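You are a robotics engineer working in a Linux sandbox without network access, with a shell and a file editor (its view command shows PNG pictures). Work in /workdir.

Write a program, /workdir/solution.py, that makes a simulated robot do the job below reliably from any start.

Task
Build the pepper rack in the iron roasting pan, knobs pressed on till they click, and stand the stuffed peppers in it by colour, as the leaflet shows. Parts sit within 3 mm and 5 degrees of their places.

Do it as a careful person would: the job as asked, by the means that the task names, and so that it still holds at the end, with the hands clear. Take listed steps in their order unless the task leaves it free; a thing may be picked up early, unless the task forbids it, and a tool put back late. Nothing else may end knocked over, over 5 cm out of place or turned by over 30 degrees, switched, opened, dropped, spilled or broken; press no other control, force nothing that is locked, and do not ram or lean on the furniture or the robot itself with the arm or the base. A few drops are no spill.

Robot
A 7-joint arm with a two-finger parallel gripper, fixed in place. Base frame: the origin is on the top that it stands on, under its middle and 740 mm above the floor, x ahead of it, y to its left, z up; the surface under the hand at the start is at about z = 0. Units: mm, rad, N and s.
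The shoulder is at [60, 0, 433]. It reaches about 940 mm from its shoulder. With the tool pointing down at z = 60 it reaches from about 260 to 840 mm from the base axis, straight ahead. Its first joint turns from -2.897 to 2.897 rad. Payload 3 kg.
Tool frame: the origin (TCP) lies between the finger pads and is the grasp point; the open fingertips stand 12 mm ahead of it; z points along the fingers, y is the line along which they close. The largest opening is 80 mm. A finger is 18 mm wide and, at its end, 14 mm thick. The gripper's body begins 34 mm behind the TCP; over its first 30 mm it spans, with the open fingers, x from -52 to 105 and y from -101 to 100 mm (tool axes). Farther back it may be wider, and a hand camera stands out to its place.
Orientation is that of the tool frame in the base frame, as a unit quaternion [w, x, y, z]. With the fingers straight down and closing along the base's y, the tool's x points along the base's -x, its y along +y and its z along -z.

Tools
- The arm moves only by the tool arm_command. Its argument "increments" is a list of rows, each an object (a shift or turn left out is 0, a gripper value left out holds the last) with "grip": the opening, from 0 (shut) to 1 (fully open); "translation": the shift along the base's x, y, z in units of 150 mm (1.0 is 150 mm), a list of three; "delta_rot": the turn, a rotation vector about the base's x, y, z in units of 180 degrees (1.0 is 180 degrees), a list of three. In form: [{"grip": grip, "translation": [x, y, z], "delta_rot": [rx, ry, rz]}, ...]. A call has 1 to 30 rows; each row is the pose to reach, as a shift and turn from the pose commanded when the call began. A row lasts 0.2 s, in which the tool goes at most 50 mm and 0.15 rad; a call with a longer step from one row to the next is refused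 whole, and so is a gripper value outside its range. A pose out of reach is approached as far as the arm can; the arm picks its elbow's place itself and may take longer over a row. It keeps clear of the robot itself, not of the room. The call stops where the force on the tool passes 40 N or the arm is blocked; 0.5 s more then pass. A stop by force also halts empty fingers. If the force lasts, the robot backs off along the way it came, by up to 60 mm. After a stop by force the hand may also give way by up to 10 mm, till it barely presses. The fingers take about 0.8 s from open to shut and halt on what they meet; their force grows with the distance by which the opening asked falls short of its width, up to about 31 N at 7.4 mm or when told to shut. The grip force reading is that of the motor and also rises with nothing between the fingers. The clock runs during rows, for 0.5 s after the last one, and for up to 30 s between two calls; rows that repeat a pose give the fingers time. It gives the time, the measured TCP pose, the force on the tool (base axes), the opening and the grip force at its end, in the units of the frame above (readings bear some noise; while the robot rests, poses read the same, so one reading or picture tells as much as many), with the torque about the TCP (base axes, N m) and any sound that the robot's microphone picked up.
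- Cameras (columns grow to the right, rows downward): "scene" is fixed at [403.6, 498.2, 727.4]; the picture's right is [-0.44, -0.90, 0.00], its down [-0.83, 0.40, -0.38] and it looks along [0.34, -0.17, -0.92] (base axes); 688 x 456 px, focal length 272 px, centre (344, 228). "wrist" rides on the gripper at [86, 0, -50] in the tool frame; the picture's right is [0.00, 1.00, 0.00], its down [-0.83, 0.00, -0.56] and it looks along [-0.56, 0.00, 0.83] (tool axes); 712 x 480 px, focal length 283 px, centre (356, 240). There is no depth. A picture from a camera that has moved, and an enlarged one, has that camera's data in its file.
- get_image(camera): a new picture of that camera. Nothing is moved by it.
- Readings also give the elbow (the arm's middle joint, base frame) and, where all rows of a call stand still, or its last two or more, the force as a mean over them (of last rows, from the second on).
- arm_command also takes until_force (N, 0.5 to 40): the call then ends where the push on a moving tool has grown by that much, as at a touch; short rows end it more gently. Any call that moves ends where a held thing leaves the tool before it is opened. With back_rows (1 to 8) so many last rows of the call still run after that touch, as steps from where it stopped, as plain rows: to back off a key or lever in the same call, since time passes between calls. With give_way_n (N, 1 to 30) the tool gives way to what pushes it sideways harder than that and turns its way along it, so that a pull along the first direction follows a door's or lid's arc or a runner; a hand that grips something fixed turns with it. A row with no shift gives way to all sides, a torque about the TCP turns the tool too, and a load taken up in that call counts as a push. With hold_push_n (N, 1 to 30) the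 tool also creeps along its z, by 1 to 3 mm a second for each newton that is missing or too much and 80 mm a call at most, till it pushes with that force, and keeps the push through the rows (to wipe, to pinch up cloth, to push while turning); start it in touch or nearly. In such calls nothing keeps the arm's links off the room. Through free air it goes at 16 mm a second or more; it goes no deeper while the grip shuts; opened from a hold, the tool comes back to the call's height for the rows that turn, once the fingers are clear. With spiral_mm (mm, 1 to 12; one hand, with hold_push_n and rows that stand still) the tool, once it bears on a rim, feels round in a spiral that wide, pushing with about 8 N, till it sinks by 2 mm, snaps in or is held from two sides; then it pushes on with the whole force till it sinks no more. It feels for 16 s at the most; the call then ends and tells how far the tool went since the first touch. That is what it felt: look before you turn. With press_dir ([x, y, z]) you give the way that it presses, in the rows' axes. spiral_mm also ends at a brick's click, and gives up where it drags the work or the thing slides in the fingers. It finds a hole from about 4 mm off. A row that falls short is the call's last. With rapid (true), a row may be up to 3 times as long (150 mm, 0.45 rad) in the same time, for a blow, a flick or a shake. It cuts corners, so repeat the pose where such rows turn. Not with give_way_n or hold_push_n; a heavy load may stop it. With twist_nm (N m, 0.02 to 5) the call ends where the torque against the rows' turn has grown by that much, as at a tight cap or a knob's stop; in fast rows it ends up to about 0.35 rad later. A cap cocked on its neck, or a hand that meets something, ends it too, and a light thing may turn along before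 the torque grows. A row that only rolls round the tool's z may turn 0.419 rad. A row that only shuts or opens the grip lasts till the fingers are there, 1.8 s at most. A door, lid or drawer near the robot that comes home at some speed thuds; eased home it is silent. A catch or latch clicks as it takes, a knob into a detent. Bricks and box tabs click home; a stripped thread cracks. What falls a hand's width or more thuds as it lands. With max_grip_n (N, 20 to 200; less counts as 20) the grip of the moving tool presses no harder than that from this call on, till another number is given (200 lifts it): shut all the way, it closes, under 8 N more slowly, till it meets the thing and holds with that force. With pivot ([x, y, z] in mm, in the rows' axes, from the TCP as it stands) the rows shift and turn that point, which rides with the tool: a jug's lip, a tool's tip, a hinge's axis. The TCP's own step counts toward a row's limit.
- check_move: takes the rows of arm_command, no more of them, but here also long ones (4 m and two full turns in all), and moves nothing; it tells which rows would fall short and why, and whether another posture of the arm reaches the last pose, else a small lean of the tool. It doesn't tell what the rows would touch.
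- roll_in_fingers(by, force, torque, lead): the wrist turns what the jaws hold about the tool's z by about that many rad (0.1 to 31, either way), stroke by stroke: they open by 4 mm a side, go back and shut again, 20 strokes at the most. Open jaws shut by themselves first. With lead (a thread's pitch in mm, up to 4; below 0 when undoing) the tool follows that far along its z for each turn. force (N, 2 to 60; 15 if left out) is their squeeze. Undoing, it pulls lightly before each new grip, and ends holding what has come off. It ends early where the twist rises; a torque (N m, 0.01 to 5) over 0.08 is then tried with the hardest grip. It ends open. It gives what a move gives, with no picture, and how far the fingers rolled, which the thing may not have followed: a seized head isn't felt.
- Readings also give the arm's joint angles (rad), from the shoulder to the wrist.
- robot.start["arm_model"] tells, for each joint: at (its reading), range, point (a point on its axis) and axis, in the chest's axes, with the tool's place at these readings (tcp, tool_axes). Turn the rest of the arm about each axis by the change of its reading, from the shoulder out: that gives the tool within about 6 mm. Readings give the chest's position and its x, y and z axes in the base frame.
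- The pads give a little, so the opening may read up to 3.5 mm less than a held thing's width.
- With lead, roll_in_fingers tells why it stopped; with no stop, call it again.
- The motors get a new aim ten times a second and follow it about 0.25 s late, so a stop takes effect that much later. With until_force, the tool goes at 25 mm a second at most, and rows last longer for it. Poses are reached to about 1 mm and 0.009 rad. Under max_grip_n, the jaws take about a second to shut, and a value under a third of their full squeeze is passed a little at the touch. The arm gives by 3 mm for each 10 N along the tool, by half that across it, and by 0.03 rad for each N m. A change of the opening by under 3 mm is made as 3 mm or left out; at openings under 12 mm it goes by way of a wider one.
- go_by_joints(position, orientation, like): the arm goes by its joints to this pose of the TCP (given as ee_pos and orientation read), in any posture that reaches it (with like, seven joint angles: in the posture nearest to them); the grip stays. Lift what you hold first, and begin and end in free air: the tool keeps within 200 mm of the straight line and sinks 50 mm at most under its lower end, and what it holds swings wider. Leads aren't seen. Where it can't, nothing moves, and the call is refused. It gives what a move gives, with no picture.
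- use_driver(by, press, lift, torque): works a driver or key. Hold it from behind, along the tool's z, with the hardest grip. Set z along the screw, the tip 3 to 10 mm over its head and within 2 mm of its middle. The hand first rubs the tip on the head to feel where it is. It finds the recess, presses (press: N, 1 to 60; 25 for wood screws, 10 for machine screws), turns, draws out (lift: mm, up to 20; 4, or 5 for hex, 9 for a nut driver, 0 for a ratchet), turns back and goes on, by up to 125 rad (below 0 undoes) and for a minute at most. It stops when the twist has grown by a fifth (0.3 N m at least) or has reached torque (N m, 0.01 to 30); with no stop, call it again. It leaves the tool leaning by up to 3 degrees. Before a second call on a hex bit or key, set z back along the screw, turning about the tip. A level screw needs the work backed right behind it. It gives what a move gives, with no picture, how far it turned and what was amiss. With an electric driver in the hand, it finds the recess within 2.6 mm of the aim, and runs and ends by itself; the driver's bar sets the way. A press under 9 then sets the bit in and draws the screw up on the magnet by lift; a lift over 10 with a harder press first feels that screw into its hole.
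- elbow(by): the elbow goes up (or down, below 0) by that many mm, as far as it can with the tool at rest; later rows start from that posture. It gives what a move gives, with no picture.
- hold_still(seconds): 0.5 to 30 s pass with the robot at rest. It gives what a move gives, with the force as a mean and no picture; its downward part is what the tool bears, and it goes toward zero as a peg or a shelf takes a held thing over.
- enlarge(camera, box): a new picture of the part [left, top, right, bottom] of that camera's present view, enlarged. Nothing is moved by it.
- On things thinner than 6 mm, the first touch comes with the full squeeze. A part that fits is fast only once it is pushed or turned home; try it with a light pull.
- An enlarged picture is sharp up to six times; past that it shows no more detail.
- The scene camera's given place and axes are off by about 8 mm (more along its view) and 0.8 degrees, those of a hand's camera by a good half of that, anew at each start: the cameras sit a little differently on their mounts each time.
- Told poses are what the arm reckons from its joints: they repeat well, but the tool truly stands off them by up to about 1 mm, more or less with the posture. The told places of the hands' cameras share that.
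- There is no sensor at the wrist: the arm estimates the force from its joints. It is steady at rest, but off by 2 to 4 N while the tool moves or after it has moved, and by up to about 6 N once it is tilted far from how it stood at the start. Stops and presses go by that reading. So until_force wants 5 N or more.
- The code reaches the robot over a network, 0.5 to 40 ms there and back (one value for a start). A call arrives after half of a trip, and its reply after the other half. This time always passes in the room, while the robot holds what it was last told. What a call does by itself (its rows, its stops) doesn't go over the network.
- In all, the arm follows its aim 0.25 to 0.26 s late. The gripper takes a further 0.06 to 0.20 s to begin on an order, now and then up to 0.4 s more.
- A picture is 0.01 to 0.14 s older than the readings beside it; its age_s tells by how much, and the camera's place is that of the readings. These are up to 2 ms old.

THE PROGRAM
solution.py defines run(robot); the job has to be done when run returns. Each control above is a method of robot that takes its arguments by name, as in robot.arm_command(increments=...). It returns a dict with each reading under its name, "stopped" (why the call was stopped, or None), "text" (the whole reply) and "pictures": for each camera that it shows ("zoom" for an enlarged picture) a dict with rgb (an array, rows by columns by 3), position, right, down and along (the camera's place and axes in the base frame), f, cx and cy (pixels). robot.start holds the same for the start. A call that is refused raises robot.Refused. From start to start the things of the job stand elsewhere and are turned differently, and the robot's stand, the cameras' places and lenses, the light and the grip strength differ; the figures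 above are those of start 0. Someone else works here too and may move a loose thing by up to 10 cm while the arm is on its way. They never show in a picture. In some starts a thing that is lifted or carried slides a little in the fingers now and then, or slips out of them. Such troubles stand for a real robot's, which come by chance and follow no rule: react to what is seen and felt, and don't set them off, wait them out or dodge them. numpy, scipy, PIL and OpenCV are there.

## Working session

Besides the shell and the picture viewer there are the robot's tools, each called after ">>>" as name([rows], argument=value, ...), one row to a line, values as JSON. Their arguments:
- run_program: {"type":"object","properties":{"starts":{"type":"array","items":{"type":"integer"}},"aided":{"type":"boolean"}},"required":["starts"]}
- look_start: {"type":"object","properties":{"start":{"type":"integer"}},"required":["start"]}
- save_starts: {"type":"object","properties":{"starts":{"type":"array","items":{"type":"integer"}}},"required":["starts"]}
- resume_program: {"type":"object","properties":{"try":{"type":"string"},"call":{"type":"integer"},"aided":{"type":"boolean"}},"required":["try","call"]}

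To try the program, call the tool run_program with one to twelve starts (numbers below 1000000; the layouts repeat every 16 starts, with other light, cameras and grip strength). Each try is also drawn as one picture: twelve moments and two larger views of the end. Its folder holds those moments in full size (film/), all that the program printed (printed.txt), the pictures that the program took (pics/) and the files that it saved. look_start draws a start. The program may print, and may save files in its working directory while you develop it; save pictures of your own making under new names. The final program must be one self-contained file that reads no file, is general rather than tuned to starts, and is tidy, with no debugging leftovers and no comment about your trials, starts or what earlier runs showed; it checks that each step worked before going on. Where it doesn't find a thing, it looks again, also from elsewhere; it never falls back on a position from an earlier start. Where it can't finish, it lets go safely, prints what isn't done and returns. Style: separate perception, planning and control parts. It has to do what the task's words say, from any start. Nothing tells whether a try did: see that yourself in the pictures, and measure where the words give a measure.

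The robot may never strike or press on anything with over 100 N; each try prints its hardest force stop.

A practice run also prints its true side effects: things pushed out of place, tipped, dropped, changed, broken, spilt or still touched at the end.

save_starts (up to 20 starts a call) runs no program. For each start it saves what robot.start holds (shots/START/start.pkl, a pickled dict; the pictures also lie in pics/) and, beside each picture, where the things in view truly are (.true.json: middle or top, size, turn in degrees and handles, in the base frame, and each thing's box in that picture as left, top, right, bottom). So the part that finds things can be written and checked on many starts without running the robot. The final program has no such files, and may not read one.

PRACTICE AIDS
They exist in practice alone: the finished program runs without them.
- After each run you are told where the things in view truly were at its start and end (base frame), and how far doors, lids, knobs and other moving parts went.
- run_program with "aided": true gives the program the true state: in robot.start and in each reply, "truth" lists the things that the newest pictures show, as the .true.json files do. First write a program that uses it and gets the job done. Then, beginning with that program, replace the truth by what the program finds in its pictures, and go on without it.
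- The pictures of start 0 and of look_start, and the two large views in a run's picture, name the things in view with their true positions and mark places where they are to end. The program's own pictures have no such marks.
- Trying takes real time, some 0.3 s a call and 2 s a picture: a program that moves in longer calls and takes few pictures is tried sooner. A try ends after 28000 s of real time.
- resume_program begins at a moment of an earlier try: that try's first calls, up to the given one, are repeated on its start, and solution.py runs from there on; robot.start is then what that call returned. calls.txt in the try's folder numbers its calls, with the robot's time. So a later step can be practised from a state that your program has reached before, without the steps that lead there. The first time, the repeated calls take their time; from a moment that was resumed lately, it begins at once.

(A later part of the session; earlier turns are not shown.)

>>> run_program(starts=[0,15,10], aided=true)

```text
start 0: the program ran to its end; ended at 20 s after 28 calls; force stops 0; side effects: none; picture: runs/007_start0/film.png
truly, at the start (base frame, mm): iron roasting pan middle [543.0, 153.0, 10.0], turned -136.0 degrees; rack leg middle [361.0, 28.0, 38.0], turned -135.0 degrees; rack leg middle [312.0, -22.0, 38.0], turned -135.0 degrees; holed plate middle [393.0, -153.0, 29.0], turned -135.0 degrees; stuffed pepper middle [763.0, 438.0, 40.0], turned -135.0 degrees; stuffed pepper middle [763.0, 358.0, 40.0], turned -135.0 degrees; stuffed pepper middle [684.0, 279.0, 40.0], turned -135.0 degrees; stuffed pepper middle [763.0, 279.0, 40.0], turned -135.0 degrees; stuffed pepper middle [723.0, 398.0, 40.0], turned -135.0 degrees; stuffed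 pepper middle [644.0, 319.0, 40.0], turned -135.0 degrees; stuffed pepper middle [842.0, 358.0, 40.0], turned -135.0 degrees; stuffed pepper middle [723.0, 319.0, 40.0], turned -135.0 degrees; stuffed pepper middle [684.0, 358.0, 40.0], turned -135.0 degrees; stuffed pepper middle [803.0, 398.0, 40.0], turned -135.0 degrees; stuffed pepper middle [723.0, 240.0, 40.0], turned -135.0 degrees; wooden knob middle [275.0, -76.0, 24.0], turned -110.0 degrees
truly, at the end (base frame, mm): iron roasting pan middle [543.0, 153.0, 10.0], turned -136.0 degrees; rack leg middle [361.0, 28.0, 38.0], turned -135.0 degrees; rack leg middle [312.0, -22.0, 38.0], turned -135.0 degrees; holed plate middle [393.0, -153.0, 29.0], turned -135.0 degrees; stuffed pepper middle [763.0, 438.0, 40.0], turned -135.0 degrees; stuffed pepper middle [763.0, 358.0, 40.0], turned -135.0 degrees; stuffed pepper middle [684.0, 279.0, 40.0], turned -135.0 degrees; stuffed pepper middle [763.0, 279.0, 40.0], turned -135.0 degrees; stuffed pepper middle [723.0, 398.0, 40.0], turned -135.0 degrees; stuffed pepper middle [644.0, 319.0, 40.0], turned -135.0 degrees; stuffed pepper middle [842.0, 358.0, 40.0], turned -135.0 degrees; stuffed pepper middle [723.0, 319.0, 40.0], turned -135.0 degrees; stuffed pepper middle [684.0, 358.0, 40.0], turned -135.0 degrees; stuffed pepper middle [803.0, 398.0, 40.0], turned -135.0 degrees; stuffed pepper middle [723.0, 240.0, 40.0], turned -135.0 degrees; wooden knob middle [275.0, -76.0, 24.0], turned -110.0 degrees
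1]
     {'stopped': None, 'time_s': 10.3, 'ee_pos': [400.3, -0.0, 300.3], 'orientation': [-0.001, 1.0, 0.0, 0.001], 'joint angles': [0.108, -0.419, -0.124, 2.883, -0.079, 0.675, -3.086], 'elbow': [7.0, -16.1, 755.0]}
gj [400, 0, 300] [0, 0, 0, 2.5, 0, 0.6, 0]
     {'stopped': None, 'time_s': 15.2, 'ee_pos': [400.0, -0.2, 299.6], 'orientation': [0.001, -0.001, 1.0, -0.001], 'joint angles': [-0.028, -0.417, 0.031, 2.885, 0.019, 0.672, -0.016], 'elbow': [8.0, 4.0, 755.1]}
157 45 -30 would fall short: row 2 (row 2: the arm would meet the robot's body; short by 6.0 mm and 0.0 rad; no clear posture reaches the last pose from here; it does with the tool turned by [-0.157, 0.192, 0.087] rad about the base axes)
157 90 -30 every row is in reach
157 45 -20 would fall short: row 2 (row 2: the arm would meet the robot's body; short by 21.0 mm and 0.0 rad; no clear posture reaches the last pose from here; it does with the tool turned by [0.0, 0.262, 0.0] rad about the base axes)
157 90 -20 would fall short: row 2 (row 2: the arm would meet the robot's body; short by 21.0 mm and 0.0 rad; no clear posture reaches the last pose from here; it does with the tool turned by [0.0, 0.262, 0.0] rad about the base axes)
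190 120 -20 every row is in reach
190 120 -10 every row is in reach
190 120 0 would fall short: row 2 (row 2: joint 4, 6 at its end (1 is at the shoulder); short by 23.0 mm and 0.0 rad; no clear posture reaches the last pose from here; it does with the tool turned by [-0.192, 0.192, 0.0] rad about the base axes)
235 80 0 every row is in reach
235 150 0 every row is in reach
235 150 -10 every row is in reach
gj [500, 0, 300] [0, 0.2, 0, 2.3, 0, 0.7, -3.1]
     {'stopped': None, 'time_s': 20.2, 'ee_pos': [500.2, -0.2, 300.3], 'orientation': [0.001, 1.0, 0.001, 0.001], 'joint angles': [0.197, -0.11, -0.201, 2.576, -0.037, 0.672, -3.115], 'elbow': [108.0, -7.0, 755.8]}
860 68 -25 would fall short: row 3 (row 3: the arm is stretched; short by 17.0 mm and 0.0 rad; no clear posture reaches the last pose from here)
860 68 -30 every row is in reach
860 68 -35 every row is in reach
860 68 -40 every row is in reach
843 68 -15 would fall short: row 3 (row 3: the arm is stretched; short by 36.0 mm and 0.0 rad; no clear posture reaches the last pose from here)
843 68 -20 every row is in reach
843 68 -25 every row is in reach
828 68 -15 every row is in reach
789 68 0 every row is in reach
770 25 0 every row is in reach
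770 25 -5 every row is in reach
wall end 2857.6266260147095

start 15: the program ran to its end; ended at 21 s after 28 calls; force stops 0; side effects: none; picture: runs/007_start15/film.png
truly, at the start (base frame, mm): iron roasting pan middle [264.0, 178.0, 10.0], turned -89.0 degrees; rack leg middle [215.0, -27.0, 38.0], turned -89.0 degrees; rack leg middle [216.0, -97.0, 38.0], turned -89.0 degrees; holed plate middle [366.0, -129.0, 29.0], turned -89.0 degrees; stuffed pepper middle [230.0, 549.0, 40.0], turned -90.0 degrees; stuffed pepper middle [286.0, 493.0, 40.0], turned -90.0 degrees; stuffed pepper middle [286.0, 381.0, 40.0], turned -90.0 degrees; stuffed pepper middle [342.0, 437.0, 40.0], turned -90.0 degrees; stuffed pepper middle [230.0, 493.0, 40.0], turned -90.0 degrees; stuffed pepper middle [230.0, 381.0, 40.0], turned -90.0 degrees; stuffed pepper middle [342.0, 549.0, 40.0], turned -90.0 degrees; stuffed pepper middle [286.0, 437.0, 40.0], turned -90.0 degrees; stuffed pepper middle [230.0, 437.0, 40.0], turned -90.0 degrees; stuffed pepper middle [286.0, 549.0, 40.0], turned -90.0 degrees; stuffed pepper middle [342.0, 381.0, 40.0], turned -90.0 degrees; wooden knob middle [245.0, -170.0, 24.0], turned 1.0 degrees
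truly, at the end (base frame, mm): iron roasting pan middle [264.0, 178.0, 10.0], turned -89.0 degrees; rack leg middle [215.0, -27.0, 38.0], turned -89.0 degrees; rack leg middle [216.0, -97.0, 38.0], turned -89.0 degrees; holed plate middle [366.0, -129.0, 29.0], turned -89.0 degrees; stuffed pepper middle [230.0, 549.0, 40.0], turned -90.0 degrees; stuffed pepper middle [286.0, 493.0, 40.0], turned -90.0 degrees; stuffed pepper middle [286.0, 381.0, 40.0], turned -90.0 degrees; stuffed pepper middle [342.0, 437.0, 40.0], turned -90.0 degrees; stuffed pepper middle [230.0, 493.0, 40.0], turned -90.0 degrees; stuffed pepper middle [230.0, 381.0, 40.0], turned -90.0 degrees; stuffed pepper middle [342.0, 549.0, 40.0], turned -90.0 degrees; stuffed pepper middle [286.0, 437.0, 40.0], turned -90.0 degrees; stuffed pepper middle [230.0, 437.0, 40.0], turned -90.0 degrees; stuffed pepper middle [286.0, 549.0, 40.0], turned -90.0 degrees; stuffed pepper middle [342.0, 381.0, 40.0], turned -90.0 degrees; wooden knob middle [245.0, -170.0, 24.0], turned 1.0 degrees
0, 0.6, -3.1]
     {'stopped': None, 'time_s': 10.6, 'ee_pos': [400.3, -0.1, 300.2], 'orientation': [0.001, 1.0, 0.001, 0.0], 'joint angles': [0.122, -0.419, -0.14, 2.882, -0.094, 0.677, -3.077], 'elbow': [7.8, -18.0, 755.1]}
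gj [400, 0, 300] [0, 0, 0, 2.5, 0, 0.6, 0]
     {'stopped': None, 'time_s': 15.5, 'ee_pos': [399.7, -0.0, 299.7], 'orientation': [0.0, 0.0, 1.0, 0.0], 'joint angles': [-0.017, -0.417, 0.021, 2.883, 0.014, 0.674, -0.01], 'elbow': [7.9, 3.1, 754.9]}
157 45 -30 would fall short: row 2 (row 2: the arm would meet the robot's body; short by 6.0 mm and 0.0 rad; no clear posture reaches the last pose from here; it does with the tool turned by [-0.157, 0.192, 0.087] rad about the base axes)
157 90 -30 every row is in reach
157 45 -20 would fall short: row 2 (row 2: the arm would meet the robot's body; short by 23.0 mm and 0.0 rad; no clear posture reaches the last pose from here; it does with the tool turned by [0.0, 0.262, 0.0] rad about the base axes)
157 90 -20 would fall short: row 2 (row 2: the arm would meet the robot's body; short by 21.0 mm and 0.0 rad; no clear posture reaches the last pose from here; it does with the tool turned by [0.0, 0.262, 0.0] rad about the base axes)
190 120 -20 every row is in reach
190 120 -10 every row is in reach
190 120 0 would fall short: row 2 (row 2: joint 4, 6 at its end (1 is at the shoulder); short by 23.0 mm and 0.0 rad; no clear posture reaches the last pose from here; it does with the tool turned by [-0.192, 0.192, 0.0] rad about the base axes)
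235 80 0 every row is in reach
235 150 0 every row is in reach
235 150 -10 every row is in reach
gj [500, 0, 300] [0, 0.2, 0, 2.3, 0, 0.7, -3.1]
     {'stopped': None, 'time_s': 20.5, 'ee_pos': [499.4, -0.1, 299.7], 'orientation': [0.0, 1.0, -0.001, -0.001], 'joint angles': [0.127, -0.108, -0.131, 2.576, -0.021, 0.675, -3.124], 'elbow': [108.1, -5.2, 756.0]}
860 68 -25 would fall short: row 3 (row 3: the arm is stretched; short by 17.0 mm and 0.0 rad; no clear posture reaches the last pose from here)
860 68 -30 every row is in reach
860 68 -35 every row is in reach
860 68 -40 every row is in reach
843 68 -15 would fall short: row 3 (row 3: the arm is stretched; short by 38.0 mm and 0.0 rad; no clear posture reaches the last pose from here)
843 68 -20 every row is in reach
843 68 -25 every row is in reach
828 68 -15 every row is in reach
789 68 0 every row is in reach
770 25 0 every row is in reach
770 25 -5 every row is in reach
wall end 2855.426771879196

start 10: the program ran to its end; ended at 20 s after 28 calls; force stops 0; side effects: none; picture: runs/007_start10/film.png
truly, at the start (base frame, mm): iron roasting pan middle [492.0, -109.0, 10.0], turned -46.0 degrees; rack leg middle [611.0, -273.0, 38.0], turned -46.0 degrees; rack leg middle [659.0, -323.0, 38.0], turned -46.0 degrees; holed plate middle [791.0, -243.0, 29.0], turned -46.0 degrees; stuffed pepper middle [199.0, 127.0, 40.0], turned -45.0 degrees; stuffed pepper middle [278.0, 127.0, 40.0], turned -45.0 degrees; stuffed pepper middle [357.0, 47.0, 40.0], turned -45.0 degrees; stuffed pepper middle [357.0, 127.0, 40.0], turned -45.0 degrees; stuffed pepper middle [238.0, 87.0, 40.0], turned -45.0 degrees; stuffed pepper middle [317.0, 8.0, 40.0], turned -45.0 degrees; stuffed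 pepper middle [278.0, 206.0, 40.0], turned -45.0 degrees; stuffed pepper middle [317.0, 87.0, 40.0], turned -45.0 degrees; stuffed pepper middle [278.0, 47.0, 40.0], turned -45.0 degrees; stuffed pepper middle [238.0, 166.0, 40.0], turned -45.0 degrees; stuffed pepper middle [397.0, 87.0, 40.0], turned -45.0 degrees; wooden knob middle [705.0, -407.0, 24.0], turned -170.0 degrees
truly, at the end (base frame, mm): iron roasting pan middle [492.0, -109.0, 10.0], turned -46.0 degrees; rack leg middle [611.0, -273.0, 38.0], turned -46.0 degrees; rack leg middle [659.0, -323.0, 38.0], turned -46.0 degrees; holed plate middle [791.0, -243.0, 29.0], turned -46.0 degrees; stuffed pepper middle [199.0, 127.0, 40.0], turned -45.0 degrees; stuffed pepper middle [278.0, 127.0, 40.0], turned -45.0 degrees; stuffed pepper middle [357.0, 47.0, 40.0], turned -45.0 degrees; stuffed pepper middle [357.0, 127.0, 40.0], turned -45.0 degrees; stuffed pepper middle [238.0, 87.0, 40.0], turned -45.0 degrees; stuffed pepper middle [317.0, 8.0, 40.0], turned -45.0 degrees; stuffed pepper middle [278.0, 206.0, 40.0], turned -45.0 degrees; stuffed pepper middle [317.0, 87.0, 40.0], turned -45.0 degrees; stuffed pepper middle [278.0, 47.0, 40.0], turned -45.0 degrees; stuffed pepper middle [238.0, 166.0, 40.0], turned -45.0 degrees; stuffed pepper middle [397.0, 87.0, 40.0], turned -45.0 degrees; wooden knob middle [705.0, -407.0, 24.0], turned -170.0 degrees
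, -3.1]
     {'stopped': None, 'time_s': 9.8, 'ee_pos': [400.0, 0.3, 299.8], 'orientation': [0.0, 1.0, 0.002, -0.001], 'joint angles': [0.117, -0.417, -0.133, 2.882, -0.086, 0.677, -3.082], 'elbow': [8.0, -17.1, 755.0]}
gj [400, 0, 300] [0, 0, 0, 2.5, 0, 0.6, 0]
     {'stopped': None, 'time_s': 14.7, 'ee_pos': [399.9, -0.6, 299.9], 'orientation': [0.002, -0.002, 1.0, -0.001], 'joint angles': [-0.005, -0.417, 0.003, 2.887, 0.0, 0.668, -0.003], 'elbow': [6.9, 1.1, 755.0]}
157 45 -30 would fall short: row 2 (row 2: the arm would meet the robot's body; short by 6.0 mm and 0.0 rad; no clear posture reaches the last pose from here; it does with the tool turned by [-0.157, 0.192, 0.087] rad about the base axes)
157 90 -30 every row is in reach
157 45 -20 would fall short: row 2 (row 2: the arm would meet the robot's body; short by 21.0 mm and 0.0 rad; no clear posture reaches the last pose from here; it does with the tool turned by [0.0, 0.262, 0.0] rad about the base axes)
157 90 -20 would fall short: row 2 (row 2: the arm would meet the robot's body; short by 21.0 mm and 0.0 rad; no clear posture reaches the last pose from here; it does with the tool turned by [0.0, 0.262, 0.0] rad about the base axes)
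190 120 -20 every row is in reach
190 120 -10 every row is in reach
190 120 0 would fall short: row 2 (row 2: joint 4, 6 at its end (1 is at the shoulder); short by 23.0 mm and 0.0 rad; no clear posture reaches the last pose from here; it does with the tool turned by [-0.192, 0.192, 0.0] rad about the base axes)
235 80 0 every row is in reach
235 150 0 every row is in reach
235 150 -10 every row is in reach
gj [500, 0, 300] [0, 0.2, 0, 2.3, 0, 0.7, -3.1]
     {'stopped': None, 'time_s': 20.0, 'ee_pos': [499.9, 0.3, 300.1], 'orientation': [-0.001, 1.0, 0.001, 0.002], 'joint angles': [0.134, -0.11, -0.136, 2.58, -0.021, 0.668, -3.128], 'elbow': [108.1, -5.0, 756.0]}
860 68 -25 would fall short: row 3 (row 3: the arm is stretched; short by 17.0 mm and 0.0 rad; no clear posture reaches the last pose from here)
860 68 -30 every row is in reach
860 68 -35 every row is in reach
860 68 -40 every row is in reach
843 68 -15 would fall short: row 3 (row 3: the arm is stretched; short by 31.0 mm and 0.0 rad; no clear posture reaches the last pose from here)
843 68 -20 every row is in reach
843 68 -25 every row is in reach
828 68 -15 every row is in reach
789 68 0 every row is in reach
770 25 0 every row is in reach
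770 25 -5 every row is in reach
wall end 2855.6059024333954
```

```bash
cd /workdir; ls runs; grep wall\  runs/00[789]*/printed.txt | grep -v want; cut -c1-330 runs/007*/printed.txt
```

```text
002_start0
003_start0
004_start0
005_start4
006_start4
007_start0
007_start10
007_start15
runs/007_start0/printed.txt:wall start 2833.4800136089325
runs/007_start0/printed.txt:wall end 2857.6266260147095
runs/007_start10/printed.txt:wall start 2834.111942052841
runs/007_start10/printed.txt:wall end 2855.6059024333954
runs/007_start15/printed.txt:wall start 2835.4658300876617
runs/007_start15/printed.txt:wall end 2855.426771879196
wall start 2833.4800136089325
gj [400, 0, 300] [0, 0, 0, 2.5, 0, 0.6, 0]
     {'stopped': None, 'time_s': 2.3, 'ee_pos': [399.5, 0.0, 300.3], 'orientation': [0.001, 0.0, 1.0, 0.001], 'joint angles': [0.0, -0.419, 0.0, 2.885, 0.003, 0.674, -0.003], 'elbow': [7.1, -0.0, 754.9]}
 want [400   0 300] got [399.6, 0.3, 300.1] rot err [0. 0. 0.] F [-0.9, 0.4, 1.2] w 80.2 0.1 t 3.0 stop None wall 0.8
     {'stopped': None, 'time_s': 3.0, 'ee_pos': [399.6, 0.3, 300.1], 'orientation': [0.0, 0.0, 1.0, 0.0], 'joint angles': [-0.002, -0.417, 0.003, 2.883, 0.002, 0.674, 0.0], 'elbow': [7.1, -0.0, 754.9], "joints allow a turn about the tool's z of": [2.793, -4.363]}
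gj [400, 0, 300] [0.8, 0, -0.8, 2.5, 0, 0.6, 0]
     {'stopped': None, 'time_s': 4.4, 'ee_pos': [400.5, -0.1, 299.9], 'orientation': [0.001, 0.0, 1.0, 0.0], 'joint angles': [0.358, -0.443, -0.41, 2.876, -0.271, 0.695, 0.195], 'elbow': [7.9, -54.0, 751.0]}
     {'stopped': None, 'time_s': 5.2, 'ee_pos': [400.5, -0.1, 299.9], 'orientation': [0.001, 0.0, 1.0, 0.0], 'joint angles': [0.356, -0.443, -0.408, 2.876, -0.271, 0.695, 0.194], 'elbow': [7.9, -54.0, 751.0], 'out of reach, approached as far as the arm can': 'row 1'}
gj [400, 0, 300] [0, 0, 0, 2.5, 0, 0.6, -3.1]
     {'stopped': None, 'time_s': 10.3, 'ee_pos': [400.3, -0.0, 300.3], 'orientation': [-0.001, 1.0, 0.0, 0.001], 'joint angles': [0.108, -0.419, -0.124, 2.883, -0.079, 0.675, -3.086], 'elbow': [7.0, -16.1, 755.0]}
gj [400, 0, 300] [0, 0, 0, 2.5, 0, 0.6, 0]
     {'stopped': None, 'time_s': 15.2, 'ee_pos': [400.0, -0.2, 299.6], 'orientation': [0.001, -0.001, 1.0, -0.001], 'joint angles': [-0.028, -0.417, 0.031, 2.885, 0.019, 0.672, -0.016], 'elbow': [8.0, 4.0, 755.1]}
157 45 -30 would fall short: row 2 (row 2: the arm would meet the robot's body; short by 6.0 mm and 0.0 rad; no clear posture reaches the last pose from here; it does with the tool turned by [-0.157, 0.192, 0.087] rad about the base axes)
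157 90 -30 every row is in reach
157 45 -20 would fall short: row 2 (row 2: the arm would meet the robot's body; short by 21.0 mm and 0.0 rad; no clear posture reaches the last pose from here; it does with the tool turned by [0.0, 0.262, 0.0] rad about the base axes)
157 90 -20 would fall short: row 2 (row 2: the arm would meet the robot's body; short by 21.0 mm and 0.0 rad; no clear posture reaches the last pose from here; it does with the tool turned by [0.0, 0.262, 0.0] rad about the base axes)
190 120 -20 every row is in reach
190 120 -10 every row is in reach
190 120 0 would fall short: row 2 (row 2: joint 4, 6 at its end (1 is at the shoulder); short by 23.0 mm and 0.0 rad; no clear posture reaches the last pose from here; it does with the tool turned by [-0.192, 0.192, 0.0] rad about the base axes)
235 80 0 every row is in reach
235 150 0 every row is in reach
235 150 -10 every row is in reach
gj [500, 0, 300] [0, 0.2, 0, 2.3, 0, 0.7, -3.1]
     {'stopped': None, 'time_s': 20.2, 'ee_pos': [500.2, -0.2, 300.3], 'orientation': [0.001, 1.0, 0.001, 0.001], 'joint angles': [0.197, -0.11, -0.201, 2.576, -0.037, 0.672, -3.115], 'elbow': [108.0, -7.0, 755.8]}
860 68 -25 would fall short: row 3 (row 3: the arm is stretched; short by 17.0 mm and 0.0 rad; no clear posture reaches the last pose from here)
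860 68 -30 every row is in reach
860 68 -35 every row is in reach
860 68 -40 every row is in reach
843 68 -15 would fall short: row 3 (row 3: the arm is stretched; short by 36.0 mm and 0.0 rad; no clear posture reaches the last pose from here)
843 68 -20 every row is in reach
843 68 -25 every row is in reach
828 68 -15 every row is in reach
789 68 0 every row is in reach
770 25 0 every row is in reach
770 25 -5 every row is in reach
wall end 2857.6266260147095
wall start 2834.111942052841
gj [400, 0, 300] [0, 0, 0, 2.5, 0, 0.6, 0]
     {'stopped': None, 'time_s': 1.7, 'ee_pos': [399.4, -0.1, 299.7], 'orientation': [0.001, -0.001, 1.0, 0.001], 'joint angles': [0.005, -0.419, -0.007, 2.887, 0.0, 0.672, -0.002], 'elbow': [7.2, -1.0, 755.0]}
 want [400   0 300] got [399.6, 0.1, 299.6] rot err [0. 0. 0.] F [0.5, 0.2, -0.7] w 79.9 0.1 t 2.4 stop None wall 0.5
     {'stopped': None, 'time_s': 2.4, 'ee_pos': [399.6, 0.1, 299.6], 'orientation': [0.0, 0.0, 1.0, 0.0], 'joint angles': [0.003, -0.417, -0.003, 2.885, -0.003, 0.674, 0.002], 'elbow': [7.2, -1.0, 755.0], "joints allow a turn about the tool's z of": [2.793, -4.363]}
gj [400, 0, 300] [0.8, 0, -0.8, 2.5, 0, 0.6, 0]
     {'stopped': None, 'time_s': 3.8, 'ee_pos': [400.1, 0.4, 300.2], 'orientation': [0.0, 0.0, 1.0, 0.0], 'joint angles': [0.358, -0.445, -0.408, 2.876, -0.271, 0.696, 0.195], 'elbow': [8.1, -54.0, 750.9]}
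     {'stopped': None, 'time_s': 4.7, 'ee_pos': [400.2, 0.4, 300.3], 'orientation': [0.0, 0.0, 1.0, 0.0], 'joint angles': [0.358, -0.445, -0.407, 2.876, -0.271, 0.696, 0.194], 'elbow': [8.1, -54.0, 750.9], 'out of reach, approached as far as the arm can': 'row 1'}
gj [400, 0, 300] [0, 0, 0, 2.5, 0, 0.6, -3.1]
     {'stopped': None, 'time_s': 9.8, 'ee_pos': [400.0, 0.3, 299.8], 'orientation': [0.0, 1.0, 0.002, -0.001], 'joint angles': [0.117, -0.417, -0.133, 2.882, -0.086, 0.677, -3.082], 'elbow': [8.0, -17.1, 755.0]}
gj [400, 0, 300] [0, 0, 0, 2.5, 0, 0.6, 0]
     {'stopped': None, 'time_s': 14.7, 'ee_pos': [399.9, -0.6, 299.9], 'orientation': [0.002, -0.002, 1.0, -0.001], 'joint angles': [-0.005, -0.417, 0.003, 2.887, 0.0, 0.668, -0.003], 'elbow': [6.9, 1.1, 755.0]}
157 45 -30 would fall short: row 2 (row 2: the arm would meet the robot's body; short by 6.0 mm and 0.0 rad; no clear posture reaches the last pose from here; it does with the tool turned by [-0.157, 0.192, 0.087] rad about the base axes)
157 90 -30 every row is in reach
157 45 -20 would fall short: row 2 (row 2: the arm would meet the robot's body; short by 21.0 mm and 0.0 rad; no clear posture reaches the last pose from here; it does with the tool turned by [0.0, 0.262, 0.0] rad about the base axes)
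157 90 -20 would fall short: row 2 (row 2: the arm would meet the robot's body; short by 21.0 mm and 0.0 rad; no clear posture reaches the last pose from here; it does with the tool turned by [0.0, 0.262, 0.0] rad about the base axes)
190 120 -20 every row is in reach
190 120 -10 every row is in reach
190 120 0 would fall short: row 2 (row 2: joint 4, 6 at its end (1 is at the shoulder); short by 23.0 mm and 0.0 rad; no clear posture reaches the last pose from here; it does with the tool turned by [-0.192, 0.192, 0.0] rad about the base axes)
235 80 0 every row is in reach
235 150 0 every row is in reach
235 150 -10 every row is in reach
gj [500, 0, 300] [0, 0.2, 0, 2.3, 0, 0.7, -3.1]
     {'stopped': None, 'time_s': 20.0, 'ee_pos': [499.9, 0.3, 300.1], 'orientation': [-0.001, 1.0, 0.001, 0.002], 'joint angles': [0.134, -0.11, -0.136, 2.58, -0.021, 0.668, -3.128], 'elbow': [108.1, -5.0, 756.0]}
860 68 -25 would fall short: row 3 (row 3: the arm is stretched; short by 17.0 mm and 0.0 rad; no clear posture reaches the last pose from here)
860 68 -30 every row is in reach
860 68 -35 every row is in reach
860 68 -40 every row is in reach
843 68 -15 would fall short: row 3 (row 3: the arm is stretched; short by 31.0 mm and 0.0 rad; no clear posture reaches the last pose from here)
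843 68 -20 every row is in reach
843 68 -25 every row is in reach
828 68 -15 every row is in reach
789 68 0 every row is in reach
770 25 0 every row is in reach
770 25 -5 every row is in reach
wall end 2855.6059024333954
wall start 2835.4658300876617
gj [400, 0, 300] [0, 0, 0, 2.5, 0, 0.6, 0]
     {'stopped': None, 'time_s': 2.6, 'ee_pos': [399.9, -0.1, 300.3], 'orientation': [0.0, -0.001, 1.0, 0.001], 'joint angles': [0.003, -0.417, -0.005, 2.883, 0.0, 0.675, -0.002], 'elbow': [7.1, -0.9, 754.9]}
 want [400   0 300] got [400.0, 0.1, 300.1] rot err [0.    0.    0.002] F [0.8, 0.2, 0.0] w 80.0 0.1 t 3.3 stop None wall 0.6
     {'stopped': None, 'time_s': 3.3, 'ee_pos': [400.0, 0.1, 300.1], 'orientation': [0.0, -0.001, 1.0, 0.0], 'joint angles': [0.003, -0.417, -0.003, 2.883, -0.002, 0.675, 0.0], 'elbow': [8.0, -1.0, 755.2], "joints allow a turn about the tool's z of": [2.793, -4.363]}
gj [400, 0, 300] [0.8, 0, -0.8, 2.5, 0, 0.6, 0]
     {'stopped': None, 'time_s': 4.7, 'ee_pos': [399.9, -0.0, 300.0], 'orientation': [0.0, -0.001, 1.0, 0.0], 'joint angles': [0.361, -0.447, -0.414, 2.876, -0.274, 0.696, 0.195], 'elbow': [8.0, -55.0, 751.0]}
     {'stopped': None, 'time_s': 5.5, 'ee_pos': [399.9, -0.0, 300.0], 'orientation': [0.0, -0.001, 1.0, 0.0], 'joint angles': [0.36, -0.447, -0.414, 2.876, -0.274, 0.696, 0.194], 'elbow': [8.0, -55.0, 751.0], 'out of reach, approached as far as the arm can': 'row 1'}
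gj [400, 0, 300] [0, 0, 0, 2.5, 0, 0.6, -3.1]
     {'stopped': None, 'time_s': 10.6, 'ee_pos': [400.3, -0.1, 300.2], 'orientation': [0.001, 1.0, 0.001, 0.0], 'joint angles': [0.122, -0.419, -0.14, 2.882, -0.094, 0.677, -3.077], 'elbow': [7.8, -18.0, 755.1]}
gj [400, 0, 300] [0, 0, 0, 2.5, 0, 0.6, 0]
     {'stopped': None, 'time_s': 15.5, 'ee_pos': [399.7, -0.0, 299.7], 'orientation': [0.0, 0.0, 1.0, 0.0], 'joint angles': [-0.017, -0.417, 0.021, 2.883, 0.014, 0.674, -0.01], 'elbow': [7.9, 3.1, 754.9]}
157 45 -30 would fall short: row 2 (row 2: the arm would meet the robot's body; short by 6.0 mm and 0.0 rad; no clear posture reaches the last pose from here; it does with the tool turned by [-0.157, 0.192, 0.087] rad about the base axes)
157 90 -30 every row is in reach
157 45 -20 would fall short: row 2 (row 2: the arm would meet the robot's body; short by 23.0 mm and 0.0 rad; no clear posture reaches the last pose from here; it does with the tool turned by [0.0, 0.262, 0.0] rad about the base axes)
157 90 -20 would fall short: row 2 (row 2: the arm would meet the robot's body; short by 21.0 mm and 0.0 rad; no clear posture reaches the last pose from here; it does with the tool turned by [0.0, 0.262, 0.0] rad about the base axes)
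190 120 -20 every row is in reach
190 120 -10 every row is in reach
190 120 0 would fall short: row 2 (row 2: joint 4, 6 at its end (1 is at the shoulder); short by 23.0 mm and 0.0 rad; no clear posture reaches the last pose from here; it does with the tool turned by [-0.192, 0.192, 0.0] rad about the base axes)
235 80 0 every row is in reach
235 150 0 every row is in reach
235 150 -10 every row is in reach
gj [500, 0, 300] [0, 0.2, 0, 2.3, 0, 0.7, -3.1]
     {'stopped': None, 'time_s': 20.5, 'ee_pos': [499.4, -0.1, 299.7], 'orientation': [0.0, 1.0, -0.001, -0.001], 'joint angles': [0.127, -0.108, -0.131, 2.576, -0.021, 0.675, -3.124], 'elbow': [108.1, -5.2, 756.0]}
860 68 -25 would fall short: row 3 (row 3: the arm is stretched; short by 17.0 mm and 0.0 rad; no clear posture reaches the last pose from here)
860 68 -30 every row is in reach
860 68 -35 every row is in reach
860 68 -40 every row is in reach
843 68 -15 would fall short: row 3 (row 3: the arm is stretched; short by 38.0 mm and 0.0 rad; no clear posture reaches the last pose from here)
843 68 -20 every row is in reach
843 68 -25 every row is in reach
828 68 -15 every row is in reach
789 68 0 every row is in reach
770 25 0 every row is in reach
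770 25 -5 every row is in reach
wall end 2855.426771879196
```

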